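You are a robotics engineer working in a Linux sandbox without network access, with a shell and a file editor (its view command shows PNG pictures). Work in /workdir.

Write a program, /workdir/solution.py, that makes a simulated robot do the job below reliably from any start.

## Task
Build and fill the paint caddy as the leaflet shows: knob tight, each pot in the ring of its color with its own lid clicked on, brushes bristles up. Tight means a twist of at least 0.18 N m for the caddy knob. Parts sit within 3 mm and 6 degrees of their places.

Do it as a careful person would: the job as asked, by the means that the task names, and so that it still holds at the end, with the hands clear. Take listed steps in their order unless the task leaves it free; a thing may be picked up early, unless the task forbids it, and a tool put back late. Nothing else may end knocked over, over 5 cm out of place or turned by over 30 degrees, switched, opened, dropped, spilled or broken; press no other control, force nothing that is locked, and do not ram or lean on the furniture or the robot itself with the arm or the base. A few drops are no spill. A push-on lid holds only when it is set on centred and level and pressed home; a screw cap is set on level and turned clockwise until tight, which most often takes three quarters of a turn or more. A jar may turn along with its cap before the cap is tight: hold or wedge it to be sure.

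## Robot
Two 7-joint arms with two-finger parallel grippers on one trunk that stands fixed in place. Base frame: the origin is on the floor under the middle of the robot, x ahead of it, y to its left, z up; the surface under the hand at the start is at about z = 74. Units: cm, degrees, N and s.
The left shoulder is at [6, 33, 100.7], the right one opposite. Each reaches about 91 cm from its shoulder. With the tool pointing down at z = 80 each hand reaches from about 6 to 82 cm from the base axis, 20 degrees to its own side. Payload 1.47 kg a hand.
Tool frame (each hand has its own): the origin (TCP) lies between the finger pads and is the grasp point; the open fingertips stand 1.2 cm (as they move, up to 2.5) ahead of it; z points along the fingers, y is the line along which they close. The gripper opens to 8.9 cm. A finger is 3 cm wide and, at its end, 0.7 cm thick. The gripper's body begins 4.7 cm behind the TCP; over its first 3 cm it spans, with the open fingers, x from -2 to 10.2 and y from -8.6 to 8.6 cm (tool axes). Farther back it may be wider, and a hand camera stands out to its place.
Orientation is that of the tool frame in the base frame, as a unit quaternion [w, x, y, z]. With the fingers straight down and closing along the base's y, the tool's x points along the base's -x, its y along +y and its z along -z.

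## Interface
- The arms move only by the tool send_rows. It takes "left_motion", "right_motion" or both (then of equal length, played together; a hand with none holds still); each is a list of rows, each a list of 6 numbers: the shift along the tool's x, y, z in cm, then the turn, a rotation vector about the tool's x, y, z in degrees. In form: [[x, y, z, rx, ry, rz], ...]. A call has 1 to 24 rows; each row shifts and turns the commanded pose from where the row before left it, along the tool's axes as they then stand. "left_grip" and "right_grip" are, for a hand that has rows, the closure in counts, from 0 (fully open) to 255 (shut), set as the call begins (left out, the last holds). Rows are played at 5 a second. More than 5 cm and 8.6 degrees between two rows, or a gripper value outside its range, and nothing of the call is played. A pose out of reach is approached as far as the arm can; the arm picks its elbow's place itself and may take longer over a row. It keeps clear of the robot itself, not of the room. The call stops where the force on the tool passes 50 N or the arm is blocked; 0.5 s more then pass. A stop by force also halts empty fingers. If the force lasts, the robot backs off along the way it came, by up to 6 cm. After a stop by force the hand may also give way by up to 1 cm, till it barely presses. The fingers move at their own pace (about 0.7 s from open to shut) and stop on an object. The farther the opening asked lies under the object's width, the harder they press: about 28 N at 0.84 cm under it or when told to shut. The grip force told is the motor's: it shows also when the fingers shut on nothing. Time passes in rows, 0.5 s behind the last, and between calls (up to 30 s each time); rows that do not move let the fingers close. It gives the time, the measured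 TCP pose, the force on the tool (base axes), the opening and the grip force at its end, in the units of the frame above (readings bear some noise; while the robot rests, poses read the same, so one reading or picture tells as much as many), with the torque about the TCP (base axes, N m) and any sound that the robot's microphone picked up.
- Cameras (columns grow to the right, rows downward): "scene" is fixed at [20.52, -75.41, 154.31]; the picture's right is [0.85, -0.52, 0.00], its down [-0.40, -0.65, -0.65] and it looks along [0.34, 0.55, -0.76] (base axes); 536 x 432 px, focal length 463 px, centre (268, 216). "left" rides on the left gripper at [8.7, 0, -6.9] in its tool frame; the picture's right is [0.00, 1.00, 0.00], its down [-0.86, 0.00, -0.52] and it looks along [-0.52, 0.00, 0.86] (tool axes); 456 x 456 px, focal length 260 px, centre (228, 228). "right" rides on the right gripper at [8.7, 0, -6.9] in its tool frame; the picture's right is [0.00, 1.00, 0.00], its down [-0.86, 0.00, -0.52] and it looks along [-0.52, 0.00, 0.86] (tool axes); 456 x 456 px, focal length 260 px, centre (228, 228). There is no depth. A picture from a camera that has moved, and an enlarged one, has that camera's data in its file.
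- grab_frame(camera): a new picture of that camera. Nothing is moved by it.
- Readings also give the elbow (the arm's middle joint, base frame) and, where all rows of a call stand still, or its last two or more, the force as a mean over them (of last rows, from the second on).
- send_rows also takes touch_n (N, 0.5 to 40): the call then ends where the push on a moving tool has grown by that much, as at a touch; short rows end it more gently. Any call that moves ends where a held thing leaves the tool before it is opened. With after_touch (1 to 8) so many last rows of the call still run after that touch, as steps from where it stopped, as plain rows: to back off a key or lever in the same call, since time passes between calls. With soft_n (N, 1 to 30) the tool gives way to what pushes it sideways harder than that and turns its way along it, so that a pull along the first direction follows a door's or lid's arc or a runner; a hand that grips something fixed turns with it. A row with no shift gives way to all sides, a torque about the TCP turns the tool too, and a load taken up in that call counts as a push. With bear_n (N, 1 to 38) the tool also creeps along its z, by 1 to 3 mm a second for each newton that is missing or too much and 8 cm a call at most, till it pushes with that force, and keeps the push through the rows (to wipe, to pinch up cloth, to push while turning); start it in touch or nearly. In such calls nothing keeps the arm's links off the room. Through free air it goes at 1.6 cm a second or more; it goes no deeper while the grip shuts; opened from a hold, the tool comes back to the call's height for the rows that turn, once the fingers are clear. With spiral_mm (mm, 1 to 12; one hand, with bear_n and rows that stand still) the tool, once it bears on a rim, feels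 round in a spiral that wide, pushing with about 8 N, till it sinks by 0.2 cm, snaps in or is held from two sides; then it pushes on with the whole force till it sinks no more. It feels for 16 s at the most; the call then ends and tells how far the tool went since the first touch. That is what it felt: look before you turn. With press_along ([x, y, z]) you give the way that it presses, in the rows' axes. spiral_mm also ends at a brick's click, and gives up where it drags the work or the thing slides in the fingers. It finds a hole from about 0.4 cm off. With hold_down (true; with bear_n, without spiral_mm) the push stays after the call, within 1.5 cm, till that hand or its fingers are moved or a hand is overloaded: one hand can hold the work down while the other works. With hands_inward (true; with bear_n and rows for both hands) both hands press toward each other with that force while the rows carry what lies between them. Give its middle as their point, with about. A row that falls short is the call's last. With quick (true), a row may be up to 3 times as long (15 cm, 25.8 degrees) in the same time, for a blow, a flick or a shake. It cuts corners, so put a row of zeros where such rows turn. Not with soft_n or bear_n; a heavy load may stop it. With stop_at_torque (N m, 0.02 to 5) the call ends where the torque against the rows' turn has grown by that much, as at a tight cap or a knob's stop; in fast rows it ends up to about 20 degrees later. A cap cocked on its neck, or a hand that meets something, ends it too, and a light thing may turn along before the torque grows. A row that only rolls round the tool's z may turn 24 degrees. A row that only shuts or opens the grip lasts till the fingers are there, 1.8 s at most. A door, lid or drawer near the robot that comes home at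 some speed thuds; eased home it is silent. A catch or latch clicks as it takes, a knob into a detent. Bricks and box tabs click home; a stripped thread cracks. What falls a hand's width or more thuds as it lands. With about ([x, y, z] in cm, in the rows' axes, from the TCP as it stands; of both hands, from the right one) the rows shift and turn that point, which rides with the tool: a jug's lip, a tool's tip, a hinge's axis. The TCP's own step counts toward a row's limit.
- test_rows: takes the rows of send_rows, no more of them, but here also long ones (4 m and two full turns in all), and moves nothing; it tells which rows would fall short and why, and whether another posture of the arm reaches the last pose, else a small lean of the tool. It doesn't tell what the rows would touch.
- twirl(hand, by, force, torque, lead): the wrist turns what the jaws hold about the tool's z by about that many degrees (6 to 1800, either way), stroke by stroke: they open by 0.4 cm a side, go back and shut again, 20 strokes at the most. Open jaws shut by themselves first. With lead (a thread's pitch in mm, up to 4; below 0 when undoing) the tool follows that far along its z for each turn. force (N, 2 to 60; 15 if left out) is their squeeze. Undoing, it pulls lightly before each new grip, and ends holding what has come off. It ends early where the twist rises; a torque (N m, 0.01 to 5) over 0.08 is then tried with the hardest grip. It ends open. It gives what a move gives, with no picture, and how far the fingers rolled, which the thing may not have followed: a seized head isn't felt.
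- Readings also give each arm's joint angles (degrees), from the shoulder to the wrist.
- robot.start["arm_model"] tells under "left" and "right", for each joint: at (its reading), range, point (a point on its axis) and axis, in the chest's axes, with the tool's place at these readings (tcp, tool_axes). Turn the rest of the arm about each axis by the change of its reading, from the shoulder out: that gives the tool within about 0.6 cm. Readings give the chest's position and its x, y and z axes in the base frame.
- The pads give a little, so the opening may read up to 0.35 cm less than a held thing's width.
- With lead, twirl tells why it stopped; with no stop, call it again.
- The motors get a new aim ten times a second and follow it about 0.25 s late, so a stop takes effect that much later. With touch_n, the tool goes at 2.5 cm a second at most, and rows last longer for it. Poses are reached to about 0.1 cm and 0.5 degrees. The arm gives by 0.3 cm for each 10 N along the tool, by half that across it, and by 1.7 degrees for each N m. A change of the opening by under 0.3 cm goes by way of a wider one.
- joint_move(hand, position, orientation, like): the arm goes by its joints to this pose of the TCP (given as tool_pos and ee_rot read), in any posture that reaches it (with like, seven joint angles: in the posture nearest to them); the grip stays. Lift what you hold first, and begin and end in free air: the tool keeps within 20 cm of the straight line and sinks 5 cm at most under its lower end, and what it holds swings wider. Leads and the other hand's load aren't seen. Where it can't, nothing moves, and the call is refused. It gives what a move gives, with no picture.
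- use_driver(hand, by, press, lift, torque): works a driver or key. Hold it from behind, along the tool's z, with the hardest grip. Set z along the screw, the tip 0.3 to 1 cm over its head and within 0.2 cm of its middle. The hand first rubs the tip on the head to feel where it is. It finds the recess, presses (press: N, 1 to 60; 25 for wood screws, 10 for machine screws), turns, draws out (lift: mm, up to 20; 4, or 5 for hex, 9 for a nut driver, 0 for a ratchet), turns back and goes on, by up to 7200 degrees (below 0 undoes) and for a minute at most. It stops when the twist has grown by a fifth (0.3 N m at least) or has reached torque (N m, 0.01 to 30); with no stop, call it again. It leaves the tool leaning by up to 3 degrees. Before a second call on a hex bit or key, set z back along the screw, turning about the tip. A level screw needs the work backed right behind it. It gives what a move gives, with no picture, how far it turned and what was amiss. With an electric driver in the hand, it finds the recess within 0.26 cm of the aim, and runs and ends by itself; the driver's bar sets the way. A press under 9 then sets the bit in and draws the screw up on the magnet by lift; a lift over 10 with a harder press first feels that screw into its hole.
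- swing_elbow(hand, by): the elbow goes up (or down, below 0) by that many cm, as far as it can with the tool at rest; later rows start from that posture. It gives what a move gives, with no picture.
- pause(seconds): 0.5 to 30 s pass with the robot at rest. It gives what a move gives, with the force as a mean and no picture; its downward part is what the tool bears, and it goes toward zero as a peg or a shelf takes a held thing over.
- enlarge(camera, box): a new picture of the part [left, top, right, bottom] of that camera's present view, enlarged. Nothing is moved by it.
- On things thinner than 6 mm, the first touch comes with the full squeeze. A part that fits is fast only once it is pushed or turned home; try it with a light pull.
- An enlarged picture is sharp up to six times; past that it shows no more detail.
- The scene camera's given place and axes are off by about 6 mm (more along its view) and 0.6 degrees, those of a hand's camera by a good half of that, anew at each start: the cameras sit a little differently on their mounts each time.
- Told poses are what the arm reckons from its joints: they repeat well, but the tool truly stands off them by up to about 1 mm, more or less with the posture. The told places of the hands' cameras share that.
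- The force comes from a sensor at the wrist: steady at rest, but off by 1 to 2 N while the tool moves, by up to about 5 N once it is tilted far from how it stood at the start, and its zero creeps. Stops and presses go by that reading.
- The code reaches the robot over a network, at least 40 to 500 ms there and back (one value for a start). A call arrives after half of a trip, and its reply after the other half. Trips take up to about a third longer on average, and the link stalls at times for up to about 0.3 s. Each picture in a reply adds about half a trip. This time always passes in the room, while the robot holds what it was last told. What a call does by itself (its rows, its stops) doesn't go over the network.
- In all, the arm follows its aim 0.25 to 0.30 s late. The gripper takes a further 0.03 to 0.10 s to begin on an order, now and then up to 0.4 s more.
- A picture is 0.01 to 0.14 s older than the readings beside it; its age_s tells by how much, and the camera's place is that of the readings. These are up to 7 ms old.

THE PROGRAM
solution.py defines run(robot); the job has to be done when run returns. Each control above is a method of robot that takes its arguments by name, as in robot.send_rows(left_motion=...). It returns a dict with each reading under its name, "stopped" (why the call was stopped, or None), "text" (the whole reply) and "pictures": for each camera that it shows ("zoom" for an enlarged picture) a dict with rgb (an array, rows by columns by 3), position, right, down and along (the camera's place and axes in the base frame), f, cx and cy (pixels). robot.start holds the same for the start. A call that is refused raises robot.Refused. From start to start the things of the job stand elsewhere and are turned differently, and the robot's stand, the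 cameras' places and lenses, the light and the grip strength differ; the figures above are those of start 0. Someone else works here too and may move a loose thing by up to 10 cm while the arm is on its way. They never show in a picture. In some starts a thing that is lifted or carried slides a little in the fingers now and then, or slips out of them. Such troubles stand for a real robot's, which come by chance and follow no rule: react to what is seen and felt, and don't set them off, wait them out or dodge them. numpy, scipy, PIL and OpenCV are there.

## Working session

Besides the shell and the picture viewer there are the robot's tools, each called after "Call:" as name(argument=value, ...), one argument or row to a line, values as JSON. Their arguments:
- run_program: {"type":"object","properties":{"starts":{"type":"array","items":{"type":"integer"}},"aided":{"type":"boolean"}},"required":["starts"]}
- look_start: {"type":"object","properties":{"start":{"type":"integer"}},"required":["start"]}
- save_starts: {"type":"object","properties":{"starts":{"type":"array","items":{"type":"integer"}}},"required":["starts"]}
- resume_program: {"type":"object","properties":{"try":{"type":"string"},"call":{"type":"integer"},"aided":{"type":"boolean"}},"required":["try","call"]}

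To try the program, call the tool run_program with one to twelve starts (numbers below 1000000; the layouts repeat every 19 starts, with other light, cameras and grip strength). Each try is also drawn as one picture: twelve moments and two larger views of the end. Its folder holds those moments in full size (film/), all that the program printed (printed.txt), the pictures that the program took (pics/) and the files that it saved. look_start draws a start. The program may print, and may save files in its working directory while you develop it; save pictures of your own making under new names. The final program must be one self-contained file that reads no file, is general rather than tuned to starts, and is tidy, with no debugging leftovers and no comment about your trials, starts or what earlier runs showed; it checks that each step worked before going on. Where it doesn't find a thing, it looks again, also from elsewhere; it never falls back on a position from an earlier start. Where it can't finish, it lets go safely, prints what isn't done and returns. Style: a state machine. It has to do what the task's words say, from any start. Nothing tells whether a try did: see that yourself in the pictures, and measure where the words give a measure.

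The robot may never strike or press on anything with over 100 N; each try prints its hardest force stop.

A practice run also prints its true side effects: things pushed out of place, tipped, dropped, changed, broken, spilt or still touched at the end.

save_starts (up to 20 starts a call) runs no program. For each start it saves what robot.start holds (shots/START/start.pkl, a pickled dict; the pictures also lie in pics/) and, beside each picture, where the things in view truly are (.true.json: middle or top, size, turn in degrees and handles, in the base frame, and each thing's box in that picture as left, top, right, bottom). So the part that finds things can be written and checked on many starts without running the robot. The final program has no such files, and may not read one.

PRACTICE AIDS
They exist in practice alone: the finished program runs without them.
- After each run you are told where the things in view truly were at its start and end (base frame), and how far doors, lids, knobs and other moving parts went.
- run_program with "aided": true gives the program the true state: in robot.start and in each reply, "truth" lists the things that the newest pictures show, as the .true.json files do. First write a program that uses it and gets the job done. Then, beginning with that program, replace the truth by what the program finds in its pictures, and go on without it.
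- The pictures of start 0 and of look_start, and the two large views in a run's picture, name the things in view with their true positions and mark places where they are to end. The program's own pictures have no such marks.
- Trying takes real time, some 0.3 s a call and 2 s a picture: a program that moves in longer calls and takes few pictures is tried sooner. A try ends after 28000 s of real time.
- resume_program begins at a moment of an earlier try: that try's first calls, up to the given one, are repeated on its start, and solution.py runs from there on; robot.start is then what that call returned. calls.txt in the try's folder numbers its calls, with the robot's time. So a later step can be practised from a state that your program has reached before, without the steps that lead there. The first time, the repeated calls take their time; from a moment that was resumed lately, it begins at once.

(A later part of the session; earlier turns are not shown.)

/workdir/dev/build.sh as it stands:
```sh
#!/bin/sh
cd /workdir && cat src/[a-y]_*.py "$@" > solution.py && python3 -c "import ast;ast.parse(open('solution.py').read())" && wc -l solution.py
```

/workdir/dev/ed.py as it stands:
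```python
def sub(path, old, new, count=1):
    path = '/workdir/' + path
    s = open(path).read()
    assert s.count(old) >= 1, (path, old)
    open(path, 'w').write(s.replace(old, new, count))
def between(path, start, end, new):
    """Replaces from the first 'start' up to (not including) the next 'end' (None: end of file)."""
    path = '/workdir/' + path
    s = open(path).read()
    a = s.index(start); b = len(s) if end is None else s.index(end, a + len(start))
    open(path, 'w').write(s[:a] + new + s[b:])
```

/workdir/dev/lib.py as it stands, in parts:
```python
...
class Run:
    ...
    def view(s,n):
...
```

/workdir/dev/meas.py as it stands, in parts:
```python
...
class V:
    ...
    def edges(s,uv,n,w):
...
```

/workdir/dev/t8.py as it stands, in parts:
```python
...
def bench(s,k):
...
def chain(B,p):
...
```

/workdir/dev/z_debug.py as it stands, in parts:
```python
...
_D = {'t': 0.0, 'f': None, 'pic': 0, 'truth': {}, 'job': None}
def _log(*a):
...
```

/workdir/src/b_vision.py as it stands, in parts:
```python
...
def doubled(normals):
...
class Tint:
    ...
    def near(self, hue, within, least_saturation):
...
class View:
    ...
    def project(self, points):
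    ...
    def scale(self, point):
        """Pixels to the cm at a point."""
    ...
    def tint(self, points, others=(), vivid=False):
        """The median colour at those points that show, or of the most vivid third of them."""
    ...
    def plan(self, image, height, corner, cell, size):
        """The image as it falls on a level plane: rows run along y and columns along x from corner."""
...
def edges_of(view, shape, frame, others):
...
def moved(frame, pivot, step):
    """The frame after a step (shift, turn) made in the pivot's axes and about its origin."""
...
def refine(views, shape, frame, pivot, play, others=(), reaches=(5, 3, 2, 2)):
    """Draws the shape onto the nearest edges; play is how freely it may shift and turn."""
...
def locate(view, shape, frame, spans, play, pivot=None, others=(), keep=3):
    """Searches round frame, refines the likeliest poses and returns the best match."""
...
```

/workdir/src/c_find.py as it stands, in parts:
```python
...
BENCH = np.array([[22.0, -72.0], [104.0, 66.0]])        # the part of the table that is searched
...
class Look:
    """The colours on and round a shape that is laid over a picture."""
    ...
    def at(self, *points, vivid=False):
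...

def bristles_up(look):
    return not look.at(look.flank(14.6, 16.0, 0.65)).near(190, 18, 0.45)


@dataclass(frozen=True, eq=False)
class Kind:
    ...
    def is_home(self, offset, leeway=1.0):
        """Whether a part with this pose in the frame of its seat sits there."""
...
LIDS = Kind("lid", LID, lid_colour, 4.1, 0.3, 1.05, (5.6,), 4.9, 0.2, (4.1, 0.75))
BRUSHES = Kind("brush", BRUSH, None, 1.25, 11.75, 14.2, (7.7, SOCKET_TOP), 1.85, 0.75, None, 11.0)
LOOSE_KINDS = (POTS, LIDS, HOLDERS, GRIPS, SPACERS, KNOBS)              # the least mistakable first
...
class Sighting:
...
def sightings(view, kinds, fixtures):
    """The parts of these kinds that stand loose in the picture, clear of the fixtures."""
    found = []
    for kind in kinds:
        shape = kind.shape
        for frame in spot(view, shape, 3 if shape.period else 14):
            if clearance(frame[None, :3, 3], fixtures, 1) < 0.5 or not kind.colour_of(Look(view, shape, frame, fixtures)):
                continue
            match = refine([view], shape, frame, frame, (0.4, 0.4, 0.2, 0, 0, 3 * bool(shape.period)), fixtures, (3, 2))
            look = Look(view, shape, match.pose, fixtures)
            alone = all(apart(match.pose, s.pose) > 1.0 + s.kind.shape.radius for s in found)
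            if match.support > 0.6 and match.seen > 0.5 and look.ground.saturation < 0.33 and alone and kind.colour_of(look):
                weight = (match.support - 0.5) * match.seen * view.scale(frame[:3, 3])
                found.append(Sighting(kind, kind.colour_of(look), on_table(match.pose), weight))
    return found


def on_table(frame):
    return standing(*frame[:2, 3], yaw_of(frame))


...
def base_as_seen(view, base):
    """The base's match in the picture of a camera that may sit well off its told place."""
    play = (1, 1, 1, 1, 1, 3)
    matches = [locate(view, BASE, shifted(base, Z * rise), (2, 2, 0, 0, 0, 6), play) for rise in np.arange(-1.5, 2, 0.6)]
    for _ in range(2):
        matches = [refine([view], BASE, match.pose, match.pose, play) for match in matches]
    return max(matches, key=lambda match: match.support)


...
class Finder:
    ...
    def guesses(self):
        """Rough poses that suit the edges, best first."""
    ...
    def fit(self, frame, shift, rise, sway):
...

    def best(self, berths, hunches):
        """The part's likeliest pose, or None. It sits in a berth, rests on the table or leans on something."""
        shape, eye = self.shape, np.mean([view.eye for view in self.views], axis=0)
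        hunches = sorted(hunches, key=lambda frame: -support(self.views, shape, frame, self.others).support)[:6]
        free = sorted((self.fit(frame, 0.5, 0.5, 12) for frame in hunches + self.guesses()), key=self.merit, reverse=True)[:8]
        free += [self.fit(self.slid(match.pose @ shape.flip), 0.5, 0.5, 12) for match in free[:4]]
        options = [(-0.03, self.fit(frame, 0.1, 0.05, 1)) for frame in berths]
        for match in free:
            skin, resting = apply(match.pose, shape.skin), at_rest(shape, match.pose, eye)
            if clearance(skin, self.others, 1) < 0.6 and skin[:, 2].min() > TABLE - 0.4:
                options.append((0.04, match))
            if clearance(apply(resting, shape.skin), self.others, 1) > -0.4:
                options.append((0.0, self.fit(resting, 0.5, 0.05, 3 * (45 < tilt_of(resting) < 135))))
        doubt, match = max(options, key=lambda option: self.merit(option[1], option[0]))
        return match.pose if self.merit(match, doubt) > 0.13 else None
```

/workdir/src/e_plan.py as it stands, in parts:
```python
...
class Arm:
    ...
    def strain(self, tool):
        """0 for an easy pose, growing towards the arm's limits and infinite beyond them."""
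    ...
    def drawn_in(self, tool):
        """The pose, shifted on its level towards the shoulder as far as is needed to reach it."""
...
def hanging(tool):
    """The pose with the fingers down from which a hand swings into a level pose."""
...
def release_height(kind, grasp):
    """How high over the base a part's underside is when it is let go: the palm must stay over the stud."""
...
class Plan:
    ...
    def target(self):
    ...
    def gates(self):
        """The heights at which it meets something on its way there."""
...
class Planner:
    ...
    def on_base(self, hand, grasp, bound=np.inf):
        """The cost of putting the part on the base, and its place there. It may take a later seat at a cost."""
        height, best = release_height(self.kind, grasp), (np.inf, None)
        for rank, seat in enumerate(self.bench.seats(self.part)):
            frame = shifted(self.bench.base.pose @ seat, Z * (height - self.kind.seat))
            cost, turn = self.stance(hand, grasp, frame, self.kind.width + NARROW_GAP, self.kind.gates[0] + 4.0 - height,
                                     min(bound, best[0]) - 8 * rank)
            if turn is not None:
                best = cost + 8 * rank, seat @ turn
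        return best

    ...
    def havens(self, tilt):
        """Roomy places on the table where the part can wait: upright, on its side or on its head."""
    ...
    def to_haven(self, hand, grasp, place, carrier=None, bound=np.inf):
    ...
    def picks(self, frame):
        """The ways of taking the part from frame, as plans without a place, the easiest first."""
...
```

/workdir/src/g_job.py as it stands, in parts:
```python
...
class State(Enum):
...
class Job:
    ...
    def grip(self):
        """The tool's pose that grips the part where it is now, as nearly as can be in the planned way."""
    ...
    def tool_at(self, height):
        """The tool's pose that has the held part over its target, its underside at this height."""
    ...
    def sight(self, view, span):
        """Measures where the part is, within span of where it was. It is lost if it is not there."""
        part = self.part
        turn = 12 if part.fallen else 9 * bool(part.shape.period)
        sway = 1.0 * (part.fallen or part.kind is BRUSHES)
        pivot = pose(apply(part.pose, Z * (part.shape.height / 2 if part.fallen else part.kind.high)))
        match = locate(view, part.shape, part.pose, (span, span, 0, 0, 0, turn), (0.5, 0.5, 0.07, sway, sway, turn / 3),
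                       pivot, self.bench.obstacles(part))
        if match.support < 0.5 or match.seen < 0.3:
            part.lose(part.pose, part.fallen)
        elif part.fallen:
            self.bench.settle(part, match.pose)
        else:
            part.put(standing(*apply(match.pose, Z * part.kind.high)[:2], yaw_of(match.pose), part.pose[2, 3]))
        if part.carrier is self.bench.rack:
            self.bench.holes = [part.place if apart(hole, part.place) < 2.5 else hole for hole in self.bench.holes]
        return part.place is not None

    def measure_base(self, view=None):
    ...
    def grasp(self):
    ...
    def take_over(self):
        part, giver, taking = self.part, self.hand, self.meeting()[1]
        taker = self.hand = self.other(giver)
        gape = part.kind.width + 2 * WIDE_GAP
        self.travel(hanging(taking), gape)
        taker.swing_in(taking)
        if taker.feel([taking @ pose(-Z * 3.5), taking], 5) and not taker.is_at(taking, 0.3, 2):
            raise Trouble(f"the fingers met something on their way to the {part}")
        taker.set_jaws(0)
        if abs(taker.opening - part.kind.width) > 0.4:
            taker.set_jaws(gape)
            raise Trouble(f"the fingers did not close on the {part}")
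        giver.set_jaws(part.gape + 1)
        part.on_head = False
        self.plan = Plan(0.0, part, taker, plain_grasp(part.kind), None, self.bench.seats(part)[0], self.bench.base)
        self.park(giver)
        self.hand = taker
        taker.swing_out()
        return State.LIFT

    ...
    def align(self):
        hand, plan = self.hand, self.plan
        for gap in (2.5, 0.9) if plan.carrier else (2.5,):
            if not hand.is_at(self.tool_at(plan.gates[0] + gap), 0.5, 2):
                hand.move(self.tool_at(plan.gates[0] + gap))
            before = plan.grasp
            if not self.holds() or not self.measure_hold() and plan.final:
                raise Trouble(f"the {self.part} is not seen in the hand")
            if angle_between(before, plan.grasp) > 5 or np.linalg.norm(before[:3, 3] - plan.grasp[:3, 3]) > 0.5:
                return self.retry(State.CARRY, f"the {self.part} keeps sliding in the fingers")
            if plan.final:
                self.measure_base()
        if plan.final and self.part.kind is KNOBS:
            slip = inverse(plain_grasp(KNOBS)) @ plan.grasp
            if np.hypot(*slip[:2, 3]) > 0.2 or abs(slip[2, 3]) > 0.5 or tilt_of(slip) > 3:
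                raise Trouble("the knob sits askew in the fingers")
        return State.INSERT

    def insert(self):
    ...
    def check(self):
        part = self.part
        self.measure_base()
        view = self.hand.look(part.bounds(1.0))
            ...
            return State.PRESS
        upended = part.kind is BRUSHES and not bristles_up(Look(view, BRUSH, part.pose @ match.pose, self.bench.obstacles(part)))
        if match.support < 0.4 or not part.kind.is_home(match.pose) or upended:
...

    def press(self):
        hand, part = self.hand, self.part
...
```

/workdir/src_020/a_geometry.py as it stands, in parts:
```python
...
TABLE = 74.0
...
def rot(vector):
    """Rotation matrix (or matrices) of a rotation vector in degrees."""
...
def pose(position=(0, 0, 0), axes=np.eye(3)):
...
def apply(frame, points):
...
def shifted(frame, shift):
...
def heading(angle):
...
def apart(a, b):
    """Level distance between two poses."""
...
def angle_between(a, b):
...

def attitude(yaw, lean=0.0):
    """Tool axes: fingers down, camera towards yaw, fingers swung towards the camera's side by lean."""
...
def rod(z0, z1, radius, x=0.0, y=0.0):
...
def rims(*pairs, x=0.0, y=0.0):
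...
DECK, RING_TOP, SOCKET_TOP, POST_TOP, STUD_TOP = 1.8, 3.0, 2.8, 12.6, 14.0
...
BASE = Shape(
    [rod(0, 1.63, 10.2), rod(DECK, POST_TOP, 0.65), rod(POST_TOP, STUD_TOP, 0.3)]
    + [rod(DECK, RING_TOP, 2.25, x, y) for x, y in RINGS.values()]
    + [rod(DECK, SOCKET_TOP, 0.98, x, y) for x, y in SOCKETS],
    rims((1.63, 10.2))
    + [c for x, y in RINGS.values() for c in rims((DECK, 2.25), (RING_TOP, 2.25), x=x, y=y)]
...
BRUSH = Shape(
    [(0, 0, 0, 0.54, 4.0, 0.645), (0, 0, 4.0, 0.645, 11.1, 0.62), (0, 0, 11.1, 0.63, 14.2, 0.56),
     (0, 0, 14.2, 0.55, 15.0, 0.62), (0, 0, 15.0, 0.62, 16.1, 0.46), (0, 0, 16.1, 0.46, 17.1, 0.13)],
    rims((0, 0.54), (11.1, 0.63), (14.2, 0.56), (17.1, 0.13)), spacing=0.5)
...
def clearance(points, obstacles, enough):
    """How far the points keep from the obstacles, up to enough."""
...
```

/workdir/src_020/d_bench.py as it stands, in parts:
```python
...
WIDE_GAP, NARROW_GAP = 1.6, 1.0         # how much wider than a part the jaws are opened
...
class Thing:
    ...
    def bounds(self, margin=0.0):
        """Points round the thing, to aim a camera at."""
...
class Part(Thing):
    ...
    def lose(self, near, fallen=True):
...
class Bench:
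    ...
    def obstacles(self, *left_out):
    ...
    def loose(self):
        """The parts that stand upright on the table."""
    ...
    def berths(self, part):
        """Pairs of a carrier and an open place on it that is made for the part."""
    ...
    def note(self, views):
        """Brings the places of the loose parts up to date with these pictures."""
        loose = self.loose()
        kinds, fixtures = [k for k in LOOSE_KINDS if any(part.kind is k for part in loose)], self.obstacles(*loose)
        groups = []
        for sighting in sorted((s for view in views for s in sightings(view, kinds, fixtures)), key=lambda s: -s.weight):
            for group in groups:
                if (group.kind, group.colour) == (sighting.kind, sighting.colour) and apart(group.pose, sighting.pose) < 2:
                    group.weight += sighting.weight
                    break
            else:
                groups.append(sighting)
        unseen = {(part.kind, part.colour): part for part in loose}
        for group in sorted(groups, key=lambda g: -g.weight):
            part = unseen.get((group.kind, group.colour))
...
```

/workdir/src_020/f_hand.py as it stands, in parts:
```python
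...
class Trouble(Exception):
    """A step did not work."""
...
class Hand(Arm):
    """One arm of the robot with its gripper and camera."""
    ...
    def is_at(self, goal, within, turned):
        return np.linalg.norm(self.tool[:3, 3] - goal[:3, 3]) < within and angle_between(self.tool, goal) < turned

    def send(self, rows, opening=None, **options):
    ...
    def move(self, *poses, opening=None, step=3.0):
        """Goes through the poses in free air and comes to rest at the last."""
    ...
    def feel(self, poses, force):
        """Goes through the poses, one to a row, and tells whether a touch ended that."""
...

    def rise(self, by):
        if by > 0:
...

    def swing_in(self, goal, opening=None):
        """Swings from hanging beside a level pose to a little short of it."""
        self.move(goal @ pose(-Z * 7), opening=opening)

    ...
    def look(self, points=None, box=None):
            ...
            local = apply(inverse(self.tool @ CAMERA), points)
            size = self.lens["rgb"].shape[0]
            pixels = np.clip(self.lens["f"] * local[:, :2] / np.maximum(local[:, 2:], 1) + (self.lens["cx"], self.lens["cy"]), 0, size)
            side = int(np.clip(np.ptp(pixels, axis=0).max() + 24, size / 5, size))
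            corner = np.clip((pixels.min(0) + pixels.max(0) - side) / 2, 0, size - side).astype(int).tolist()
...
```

View /tmp/a.png

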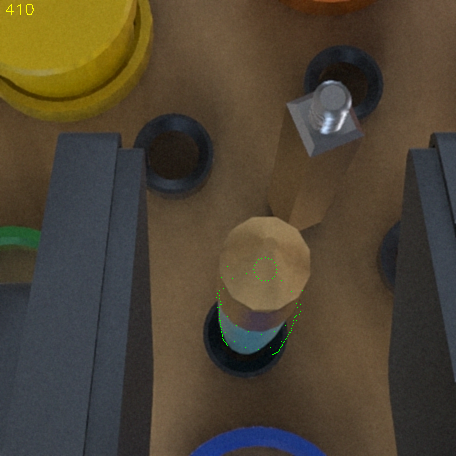

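```bash
cd /workdir && python3 - <<'EOF'
import sys; sys.path.insert(0,'dev')
from ed import *
between('src/c_find.py','def bristles_up','@dataclass(frozen','''def bristles_up(view, frame, others):
    """Whether the upper end of a brush that stands in frame is other than its teal handle."""
    return not view.tint(apply(frame, np.outer(np.linspace(14.6, 16, 5), Z)), others).near(190, 18, 0.45)


''')
sub('src/g_job.py','''not bristles_up(Look(view, BRUSH, part.pose @ match.pose, self.bench.obstacles(part)))''','''not bristles_up(view, part.pose @ match.pose, self.bench.obstacles(part))''')
EOF
awk 'length>120 {print FILENAME":"FNR": "$0}' src/*.py; cat > dev/unused.py <<'EOF'
import ast,re,collections,glob
s=''.join(open(f).read() for f in sorted(glob.glob('/workdir/src/[a-y]_*.py'))); t=ast.parse(s)
uses=collections.Counter()
for n in ast.walk(t):
    if isinstance(n,ast.Name) and isinstance(n.ctx,ast.Load): uses[n.id]+=1
    if isinstance(n,ast.Attribute) and isinstance(n.ctx,ast.Load): uses[n.attr]+=1
for n in ast.walk(t):
    if isinstance(n,(ast.FunctionDef,ast.ClassDef)) and not uses[n.name] and not n.name.startswith('__') and not uses[n.name.upper()]: print('def',n.name)
    if isinstance(n,ast.Attribute) and isinstance(n.ctx,ast.Store) and not uses[n.attr]: print('attr',n.attr)
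    if isinstance(n,ast.AnnAssign) and not uses[n.target.id]: print('field',n.target.id)
    if isinstance(n,ast.alias) and not uses[n.asname or n.name]: print('import',n.name)
    if isinstance(n,ast.FunctionDef):
        loads={m.id for m in ast.walk(n) if isinstance(m,ast.Name) and isinstance(m.ctx,ast.Load)}
        for m in ast.walk(n):
            if isinstance(m,ast.Name) and isinstance(m.ctx,ast.Store) and m.id not in loads and m.id!='_': print('local',n.name,m.id)
        for a in n.args.args:
            if a.arg not in loads and a.arg not in('self','cls'): print('arg',n.name,a.arg)
for n in t.body:
    if isinstance(n,ast.Assign):
        for m in ast.walk(n.targets[0]):
            if isinstance(m,ast.Name) and not uses[m.id]: print('global',m.id)
EOF
python3 dev/unused.py
```

```text
src/a_geometry.py:224:     edges = rims(*[pair for z, inward in ((0, 0.08), (height, -0.08)) for pair in ((z, radius), (z, 0.84), (z + inward, 0.755))])
src/a_geometry.py:249: POT = Shape([rod(0, 3.0, 1.8), rod(3.0, 3.8, 1.72)], rims((0.13, 1.8), (3.03, 1.72), (3.8, 1.72), (3.8, 1.47)), face=3.8)
src/b_vision.py:168:     speeds = [np.sqrt(np.mean((view.project(apply(moved(np.eye(4), pivot, 0.01 * unit), points)) - pixels) ** 2) * 2) / 0.01
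src/b_vision.py:197:     return gaps, trust, np.column_stack([((view.project(apply(nudge, points)) - pixels) * normals).sum(1) for nudge in nudges])
src/c_find.py:13:     feet = view.eye[:2] + rays[:, :2] * (view.eye[2] - TABLE) / np.maximum(-rays[:, 2:], 0.5 * np.linalg.norm(rays[:, :2], axis=1, keepdims=True))
src/c_find.py:38:         np.add.at(kernel, (cells[:, 1], cells[:, 0]), -doubled(shape.tangents[on_face] @ rot(Z * yaw).T) / on_face.sum())
src/c_find.py:39:         scores.append(sum(cv2.filter2D(edges[..., k], -1, kernel[..., k], borderType=cv2.BORDER_CONSTANT) for k in (0, 1)))
src/c_find.py:61:         return np.array([radius * heading(self.towards + a) + Z * z for a in (-30, 0, 30) for z in np.linspace(z0, z1, 5)])
src/c_find.py:163:             if clearance(frame[None, :3, 3], fixtures, 1) < 0.5 or not kind.colour_of(Look(view, shape, frame, fixtures)):
src/c_find.py:168:             if match.support > 0.6 and match.seen > 0.5 and look.ground.saturation < 0.33 and alone and kind.colour_of(look):
src/c_find.py:215:     places = np.array(list(itertools.product(np.arange(6, 36, 0.6), np.arange(-24, 24, 0.8), [0]))) + (*base[:2, 3], TABLE)
src/c_find.py:231:     matches = [locate(view, BASE, shifted(base, Z * rise), (2, 2, 0, 0, 0, 6), play) for rise in np.arange(-1.5, 2, 0.6)]
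src/c_find.py:300:         edges = [edges_of(view, *other, [rest for rest in self.others if rest is not other])[:2] for other in self.others]
src/c_find.py:394:         return refine(self.views, self.shape, frame, pose(apply(frame, self.shape.middle)), play, self.others, (7, 5, 3, 2, 2))
src/c_find.py:400:         free = sorted((self.fit(frame, 0.5, 0.5, 12) for frame in hunches + self.guesses()), key=self.merit, reverse=True)[:8]
src/d_bench.py:141:         for sighting in sorted((s for view in views for s in sightings(view, kinds, fixtures)), key=lambda s: -s.weight):
src/d_bench.py:143:                 if (group.kind, group.colour) == (sighting.kind, sighting.colour) and apart(group.pose, sighting.pose) < 2:
src/d_bench.py:154:                    apart(other.place, group.pose) > min(other.shape.radius + part.shape.radius, 4.5) for other in loose):
src/e_plan.py:85:             return [self.drawn_in(shifted(end, Z * rise)) for rise in np.linspace(0, height - end[2, 3], 2 + int(abs(height - end[2, 3]) / 2.5))[1:-1]]
src/e_plan.py:225:                 shunned = sum(3 * np.exp(-angle_between(bad, tool) / 25) for bad in self.part.setbacks if apart(bad, tool) < 6)
src/e_plan.py:253:             cost, turn = self.stance(hand, grasp, frame, self.kind.width + NARROW_GAP, self.kind.gates[0] + 4.0 - height,
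src/e_plan.py:326:             cost = sum(hand.strain(tool) + hand.strain(hanging(tool)) for hand, tool in ((giver, giving), (taker, taking)))
src/e_plan.py:333:         plans = [replace(pick, cost=pick.cost + 0.3 * self.meeting(pick.hand, pick.grasp)[0]) for pick in self.picks(frame)]
src/e_plan.py:342:         ways = [(5 - rooms.mean(), way) for rooms, way in ways if rooms.min() > min(rooms[0], 0.3) - 0.3 and rooms[-1] > 1.5]
src/e_plan.py:357:         places = ((place, None) for tilt in ((90,) if self.kind is BRUSHES else (0, 180, 90)) for place in self.havens(tilt))
src/e_plan.py:359:         return next(filter(None, (self.to_haven(hand, grasp, *haven) for haven in itertools.chain(places, holes))), None)
src/f_hand.py:131:             pixels = np.clip(self.lens["f"] * local[:, :2] / np.maximum(local[:, 2:], 1) + (self.lens["cx"], self.lens["cy"]), 0, size)
src/g_job.py:145:         return shifted(target, (target[:3, 2] if self.plan.carrier else Z) * (height - self.plan.seat)) @ self.plan.grasp
src/g_job.py:175:         match = locate(view, BASE, on_table(base.pose), (0.8, 0.8, 0, 0, 0, 3), (0.5, 0.5, 0.07, 0.1, 0.1, 2), others=others)
src/g_job.py:191:         options = [(0.0, locate(view, shape, frame, (0, 0, 0.4, 0, 0, 0), (aside, 0.1, 0.3, 0.3, sway, 0), pivot, others))]
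src/g_job.py:222:                     self.hand.move(pose((x, BENCH[:, 1].mean() + y * self.hand.side, 109), attitude(yaw * self.hand.side, 20)))
src/g_job.py:337:             if room > 0.1 and np.linalg.norm(self.grip()[:3, 3] - planned[:3, 3]) < 1 and angle_between(self.grip(), planned) < 12:
src/g_job.py:350:         if hand.feel([shifted(grip, Z * min(hand.tool[2, 3] - grip[2, 3], 3.0)), grip], 5) and not hand.is_at(grip, 0.3, 2):
src/g_job.py:456:         enough = STUD_TOP + 0.1 * (self.retries - 1) if screws else end + (0.3 if snaps else 0.55 if plan.carrier else 1.2)
src/g_job.py:491:         if match.support > 0.4 and part.kind is LIDS and not part.fast and LIDS.is_home(shifted(match.pose, -Z * match.pose[2, 3]), 1.5):
src/g_job.py:517:         amiss = [part for part, verdict in verdicts.items() if verdict and not any(verdict) or not (part.fast or part.kind is BRUSHES)]
src/g_job.py:553:         for step in (self.let_go, *(partial(self.park, hand) for hand in sorted(self.hands, key=lambda hand: hand is not self.hand))):
```

```bash
cd /workdir && cp -r src src_021 && python3 - <<'EOF'
import sys; sys.path.insert(0,'dev')
from ed import *
A,B,C,D,E,F,G=['src/'+n+'.py' for n in 'a_geometry b_vision c_find d_bench e_plan f_hand g_job'.split()]
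sub(A,'''    edges = rims(*[pair for z, inward in ((0, 0.08), (height, -0.08)) for pair in ((z, radius), (z, 0.84), (z + inward, 0.755))])
''','''    edges = rims((0, radius), (0, 0.84), (0.08, 0.755), (height, radius), (height, 0.84), (height - 0.08, 0.755))
''')
sub(A,'''rod(3.0, 3.8, 1.72)], rims(''','''rod(3.0, 3.8, 1.72)],
            rims(''')
sub(A,'''def attitude(yaw''','''def close(a, b, within, turned):
    """Whether two poses differ by less than this distance and this angle."""
    return np.linalg.norm(a[:3, 3] - b[:3, 3]) < within and angle_between(a, b) < turned


def attitude(yaw''')
sub(B,'''    speeds = [np.sqrt(np.mean((view.project(apply(moved(np.eye(4), pivot, 0.01 * unit), points)) - pixels) ** 2) * 2) / 0.01
              for unit in np.eye(6)]
''','''    nudged = [view.project(apply(moved(np.eye(4), pivot, 0.01 * unit), points)) for unit in np.eye(6)]
    speeds = [np.sqrt(np.mean((there - pixels) ** 2) * 2) / 0.01 for there in nudged]
''')
sub(B,'''    return gaps, trust, np.column_stack([((view.project(apply(nudge, points)) - pixels) * normals).sum(1) for nudge in nudges])
''','''    pulls = [((view.project(apply(nudge, points)) - pixels) * normals).sum(1) for nudge in nudges]
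    return gaps, trust, np.column_stack(pulls)
''')
sub(C,'''    feet = view.eye[:2] + rays[:, :2] * (view.eye[2] - TABLE) / np.maximum(-rays[:, 2:], 0.5 * np.linalg.norm(rays[:, :2], axis=1, keepdims=True))
    feet = np.vstack([feet, view.eye[:2]])
''','''    falls = np.maximum(-rays[:, 2:], 0.5 * np.linalg.norm(rays[:, :2], axis=1, keepdims=True))
    feet = np.vstack([view.eye[:2] + rays[:, :2] * (view.eye[2] - TABLE) / falls, view.eye[:2]])
''')
sub(C,'''        np.add.at(kernel, (cells[:, 1], cells[:, 0]), -doubled(shape.tangents[on_face] @ rot(Z * yaw).T) / on_face.sum())
        scores.append(sum(cv2.filter2D(edges[..., k], -1, kernel[..., k], borderType=cv2.BORDER_CONSTANT) for k in (0, 1)))
''','''        directions = -doubled(shape.tangents[on_face] @ rot(Z * yaw).T)
        np.add.at(kernel, (cells[:, 1], cells[:, 0]), directions / on_face.sum())
        scores.append(sum(cv2.filter2D(edges[..., k], -1, kernel[..., k], borderType=cv2.BORDER_CONSTANT)
                          for k in (0, 1)))
''')
sub(C,'''        return np.array([radius * heading(self.towards + a) + Z * z for a in (-30, 0, 30) for z in np.linspace(z0, z1, 5)])
''','''        return np.array([radius * heading(self.towards + a) + Z * z
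                         for a in (-30, 0, 30) for z in np.linspace(z0, z1, 5)])
''')
between(C,'''            if clearance(frame[None, :3, 3], fixtures, 1) < 0.5 or''','''    return found
''','''            clear = clearance(frame[None, :3, 3], fixtures, 1) >= 0.5
            if not clear or not kind.colour_of(Look(view, shape, frame, fixtures)):
                continue
            play = 0.4, 0.4, 0.2, 0, 0, 3 * bool(shape.period)
            match = refine([view], shape, frame, frame, play, fixtures, (3, 2))
            look = Look(view, shape, match.pose, fixtures)
            colour = look.ground.saturation < 0.33 and kind.colour_of(look)
            alone = all(apart(match.pose, s.pose) > 1.0 + s.kind.shape.radius for s in found)
            if match.support > 0.6 and match.seen > 0.5 and alone and colour:
                weight = (match.support - 0.5) * match.seen * view.scale(frame[:3, 3])
                found.append(Sighting(kind, colour, on_table(match.pose), weight))
''')
sub(C,'''    places = np.array(list(itertools.product(np.arange(6, 36, 0.6), np.arange(-24, 24, 0.8), [0]))) + (*base[:2, 3], TABLE)
''','''    offsets = itertools.product(np.arange(6, 36, 0.6), np.arange(-24, 24, 0.8), [0])
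    places = np.array(list(offsets)) + (*base[:2, 3], TABLE)
''')
sub(C,'''    play = (1, 1, 1, 1, 1, 3)
    matches = [locate(view, BASE, shifted(base, Z * rise), (2, 2, 0, 0, 0, 6), play) for rise in np.arange(-1.5, 2, 0.6)]
''','''    spans, play = (2, 2, 0, 0, 0, 6), (1, 1, 1, 1, 1, 3)
    matches = [locate(view, BASE, shifted(base, Z * rise), spans, play) for rise in np.arange(-1.5, 2, 0.6)]
''')
sub(C,'''        edges = [edges_of(view, *other, [rest for rest in self.others if rest is not other])[:2] for other in self.others]
''','''        edges = [edges_of(view, *other, [rest for rest in self.others if rest is not other])[:2]
                 for other in self.others]
''')
sub(C,'''        return refine(self.views, self.shape, frame, pose(apply(frame, self.shape.middle)), play, self.others, (7, 5, 3, 2, 2))
''','''        pivot = pose(apply(frame, self.shape.middle))
        return refine(self.views, self.shape, frame, pivot, play, self.others, (7, 5, 3, 2, 2))
''')
sub(C,'''        free = sorted((self.fit(frame, 0.5, 0.5, 12) for frame in hunches + self.guesses()), key=self.merit, reverse=True)[:8]
''','''        free = [self.fit(frame, 0.5, 0.5, 12) for frame in hunches + self.guesses()]
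        free = sorted(free, key=self.merit, reverse=True)[:8]
''')
between(D,'''        loose = self.loose()
        kinds, fixtures''',None,'''        loose = self.loose()
        kinds, fixtures = [k for k in LOOSE_KINDS if any(part.kind is k for part in loose)], self.obstacles(*loose)
        unseen = {(part.kind, part.colour): part for part in loose}
        for sighting in pooled([sighting for view in views for sighting in sightings(view, kinds, fixtures)]):
            part = unseen.get((sighting.kind, sighting.colour))
            if part is None or part.place is not None and apart(part.place, sighting.pose) > 13:
                continue
            if all(apart(other.place, sighting.pose) > min(other.shape.radius + part.shape.radius, 4.5)
                   for other in loose if other is not part and other.place is not None):
                part.place = sighting.pose
                del unseen[sighting.kind, sighting.colour]
''')
sub(C,'''def on_table(frame):''','''def pooled(found):
    """The sightings with those of one thing merged, the weightiest first."""
    groups = []
    for sighting in sorted(found, key=lambda s: -s.weight):
        for group in groups:
            if group.kind is sighting.kind and group.colour == sighting.colour and apart(group.pose, sighting.pose) < 2:
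                group.weight += sighting.weight
                break
        else:
            groups.append(sighting)
    return sorted(groups, key=lambda group: -group.weight)


def on_table(frame):''')
sub(E,'''            return [self.drawn_in(shifted(end, Z * rise)) for rise in np.linspace(0, height - end[2, 3], 2 + int(abs(height - end[2, 3]) / 2.5))[1:-1]]
''','''            rises = np.linspace(0, height - end[2, 3], 2 + int(abs(height - end[2, 3]) / 2.5))
            return [self.drawn_in(shifted(end, Z * rise)) for rise in rises[1:-1]]
''')
sub(E,'''for bad in self.part.setbacks if apart(bad, tool) < 6)
''','''
                              for bad in self.part.setbacks if apart(bad, tool) < 6)
''')
sub(E,'''/ 25) 
''','''/ 25)
''')
sub(E,'''        height, best = release_height(self.kind, grasp), (np.inf, None)
''','''        height, best = release_height(self.kind, grasp), (np.inf, None)
        opening, rise = self.kind.width + NARROW_GAP, self.kind.gates[0] + 4.0 - height
''')
sub(E,'''frame, self.kind.width + NARROW_GAP, self.kind.gates[0] + 4.0 - height,
                                     min(bound''','''frame, opening, rise, min(bound''')
sub(E,'''            cost = sum(hand.strain(tool) + hand.strain(hanging(tool)) for hand, tool in ((giver, giving), (taker, taking)))
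''','''            cost = sum(hand.strain(tool) + hand.strain(hanging(tool))
                       for hand, tool in ((giver, giving), (taker, taking)))
''')
sub(E,'''[0]) for pick in self.picks(frame)]''','''[0])
                 for pick in self.picks(frame)]''')
sub(E,'''for rooms, way in ways if rooms.min()''','''for rooms, way in ways
                if rooms.min()''')
between(E,'''        places = ((place, None) for tilt''','''    def best(self''','''        tilts = (90,) if self.kind is BRUSHES else (0, 180, 90)
        places = ((place, None) for tilt in tilts for place in self.havens(tilt))
        holes = ((hole, carrier) for carrier, hole in self.bench.berths(self.part) if carrier is self.bench.rack)
        plans = (self.to_haven(hand, grasp, *haven) for haven in itertools.chain(places, holes))
        return next(filter(None, plans), None)

''')
sub(F,'''            size = self.lens["rgb"].shape[0]
            pixels = np.clip(self.lens["f"] * local[:, :2] / np.maximum(local[:, 2:], 1) + (self.lens["cx"], self.lens["cy"]), 0, size)
''','''            size, centre = self.lens["rgb"].shape[0], (self.lens["cx"], self.lens["cy"])
            pixels = np.clip(self.lens["f"] * local[:, :2] / np.maximum(local[:, 2:], 1) + centre, 0, size)
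''')
sub(F,'''        return np.linalg.norm(self.tool[:3, 3] - goal[:3, 3]) < within and angle_between(self.tool, goal) < turned
''','''        return close(self.tool, goal, within, turned)
''')
sub(F,'''    def rise(self, by):''','''    def reach(self, *poses):
        """Goes warily through the poses, and tells whether it got to the last."""
        return not self.feel(poses, 5) or self.is_at(poses[-1], 0.3, 2)

    def rise(self, by):''')
sub(F,'''    def swing_in(self, goal, opening=None):''','''    def swing_in(self, goal):''')
sub(F,'''pose(-Z * 7), opening=opening)''','''pose(-Z * 7))''')
sub(G,'''        return shifted(target, (target[:3, 2] if self.plan.carrier else Z) * (height - self.plan.seat)) @ self.plan.grasp
''','''        up = target[:3, 2] if self.plan.carrier else Z
        return shifted(target, up * (height - self.plan.seat)) @ self.plan.grasp
''')
sub(G,'''        match = locate(view, BASE, on_table(base.pose), (0.8, 0.8, 0, 0, 0, 3), (0.5, 0.5, 0.07, 0.1, 0.1, 2), others=others)
''','''        spans, play = (0.8, 0.8, 0, 0, 0, 3), (0.5, 0.5, 0.07, 0.1, 0.1, 2)
        match = locate(view, BASE, on_table(base.pose), spans, play, others=others)
''')
sub(G,'''        options = [(0.0, locate(view, shape, frame, (0, 0, 0.4, 0, 0, 0), (aside, 0.1, 0.3, 0.3, sway, 0), pivot, others))]
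''','''        spans, play = (0, 0, 0.4, 0, 0, 0), (aside, 0.1, 0.3, 0.3, sway, 0)
        options = [(0.0, locate(view, shape, frame, spans, play, pivot, others))]
''')
sub(G,'''                    self.hand.move(pose((x, BENCH[:, 1].mean() + y * self.hand.side, 109), attitude(yaw * self.hand.side, 20)))
''','''                    position = x, BENCH[:, 1].mean() + y * self.hand.side, 109
                    self.hand.move(pose(position, attitude(yaw * self.hand.side, 20)))
''')
sub(G,'''np.linalg.norm(self.grip()[:3, 3] - planned[:3, 3]) < 1 and angle_between(self.grip(), planned) < 12:''','''close(self.grip(), planned, 1, 12):''')
sub(G,'''if hand.feel([shifted(grip, Z * min(hand.tool[2, 3] - grip[2, 3], 3.0)), grip], 5) and not hand.is_at(grip, 0.3, 2):''','''if not hand.reach(shifted(grip, Z * min(hand.tool[2, 3] - grip[2, 3], 3.0)), grip):''')
sub(G,'''if taker.feel([taking @ pose(-Z * 3.5), taking], 5) and not taker.is_at(taking, 0.3, 2):''','''if not taker.reach(taking @ pose(-Z * 3.5), taking):''')
sub(G,'''if angle_between(before, plan.grasp) > 5 or np.linalg.norm(before[:3, 3] - plan.grasp[:3, 3]) > 0.5:''','''if not close(before, plan.grasp, 0.5, 5):''')
sub(G,'''        enough = STUD_TOP + 0.1 * (self.retries - 1) if screws else end + (0.3 if snaps else 0.55 if plan.carrier else 1.2)
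''','''        leeway = 0.3 if snaps else 0.55 if plan.carrier else 1.2
        enough = STUD_TOP + 0.1 * (self.retries - 1) if screws else end + leeway
''')
between(G,'''        if match.support > 0.4 and part.kind is LIDS and not part.fast''','''    def press(self''','''        seen = match.support > 0.4
        if part.kind is BRUSHES:
            seen = seen and bristles_up(view, part.pose @ match.pose, self.bench.obstacles(part))
        if part.kind is LIDS and not part.fast:
            if seen and LIDS.is_home(shifted(match.pose, -Z * match.pose[2, 3]), 1.5):
                return State.PRESS
        elif seen and part.kind.is_home(match.pose):
            return State.CHOOSE
        part.lose(part.pose)
        raise Trouble(f"the {part} is not seen in its place")

''')
sub(G,'''in verdicts.items() if verdict and not any''','''in verdicts.items()
                 if verdict and not any''')
sub(G,'''        for step in (self.let_go, *(partial(self.park, hand) for hand in sorted(self.hands, key=lambda hand: hand is not self.hand))):
''','''        for step in (self.let_go, partial(self.park, self.hand), partial(self.park, self.other(self.hand))):
''')
EOF
awk 'length>120 {print FILENAME":"FNR": "$0}' src/*.py; python3 dev/unused.py; grep -n " $" src/*.py | head; sh dev/build.sh; OMP_NUM_THREADS=1 python3 dev/t7.py 0 5 | cut -c1-300
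```

```text
2270 solution.py
0 [60. -6.] 20 s 
5 [62.  1.] 23 s 
```

```bash
cd /workdir && python3 - <<'EOF'
import sys; sys.path.insert(0,'dev')
from ed import *
G='src/g_job.py'
sub(G,'''        part = self.part
        self.measure_base()
        view = self.hand.look(part.bounds(1.0))
''','''        part = self.part
        try:
            self.measure_base()
        except BaseMoved:
            part.lose(part.pose)
            raise
        view = self.hand.look(part.bounds(1.0))
''')
EOF
cat > dev/z_press.py <<'EOF'

# ---- development tail: one lid is left unclicked
_feel = Hand.feel
def _feel2(self, poses, force):
    j = _D['job']
    if force == 11 and j.part.colour == 'green' and not _D.get('weak') and int(abs(j.robot.start['right_tool_pos'][0]) * 100) % 2:
        _D['weak'] = True; _log('  INJECT short insert'); z = j.tool_at(LIDS.seat + 0.22)
        return _feel(self, [p for p in poses if p[2, 3] > z[2, 3]] + [z], force)
    return _feel(self, poses, force)
Hand.feel = _feel2
EOF
sh dev/build.sh dev/z_debug.py dev/z_press.py
```

```text
2412 solution.py
```

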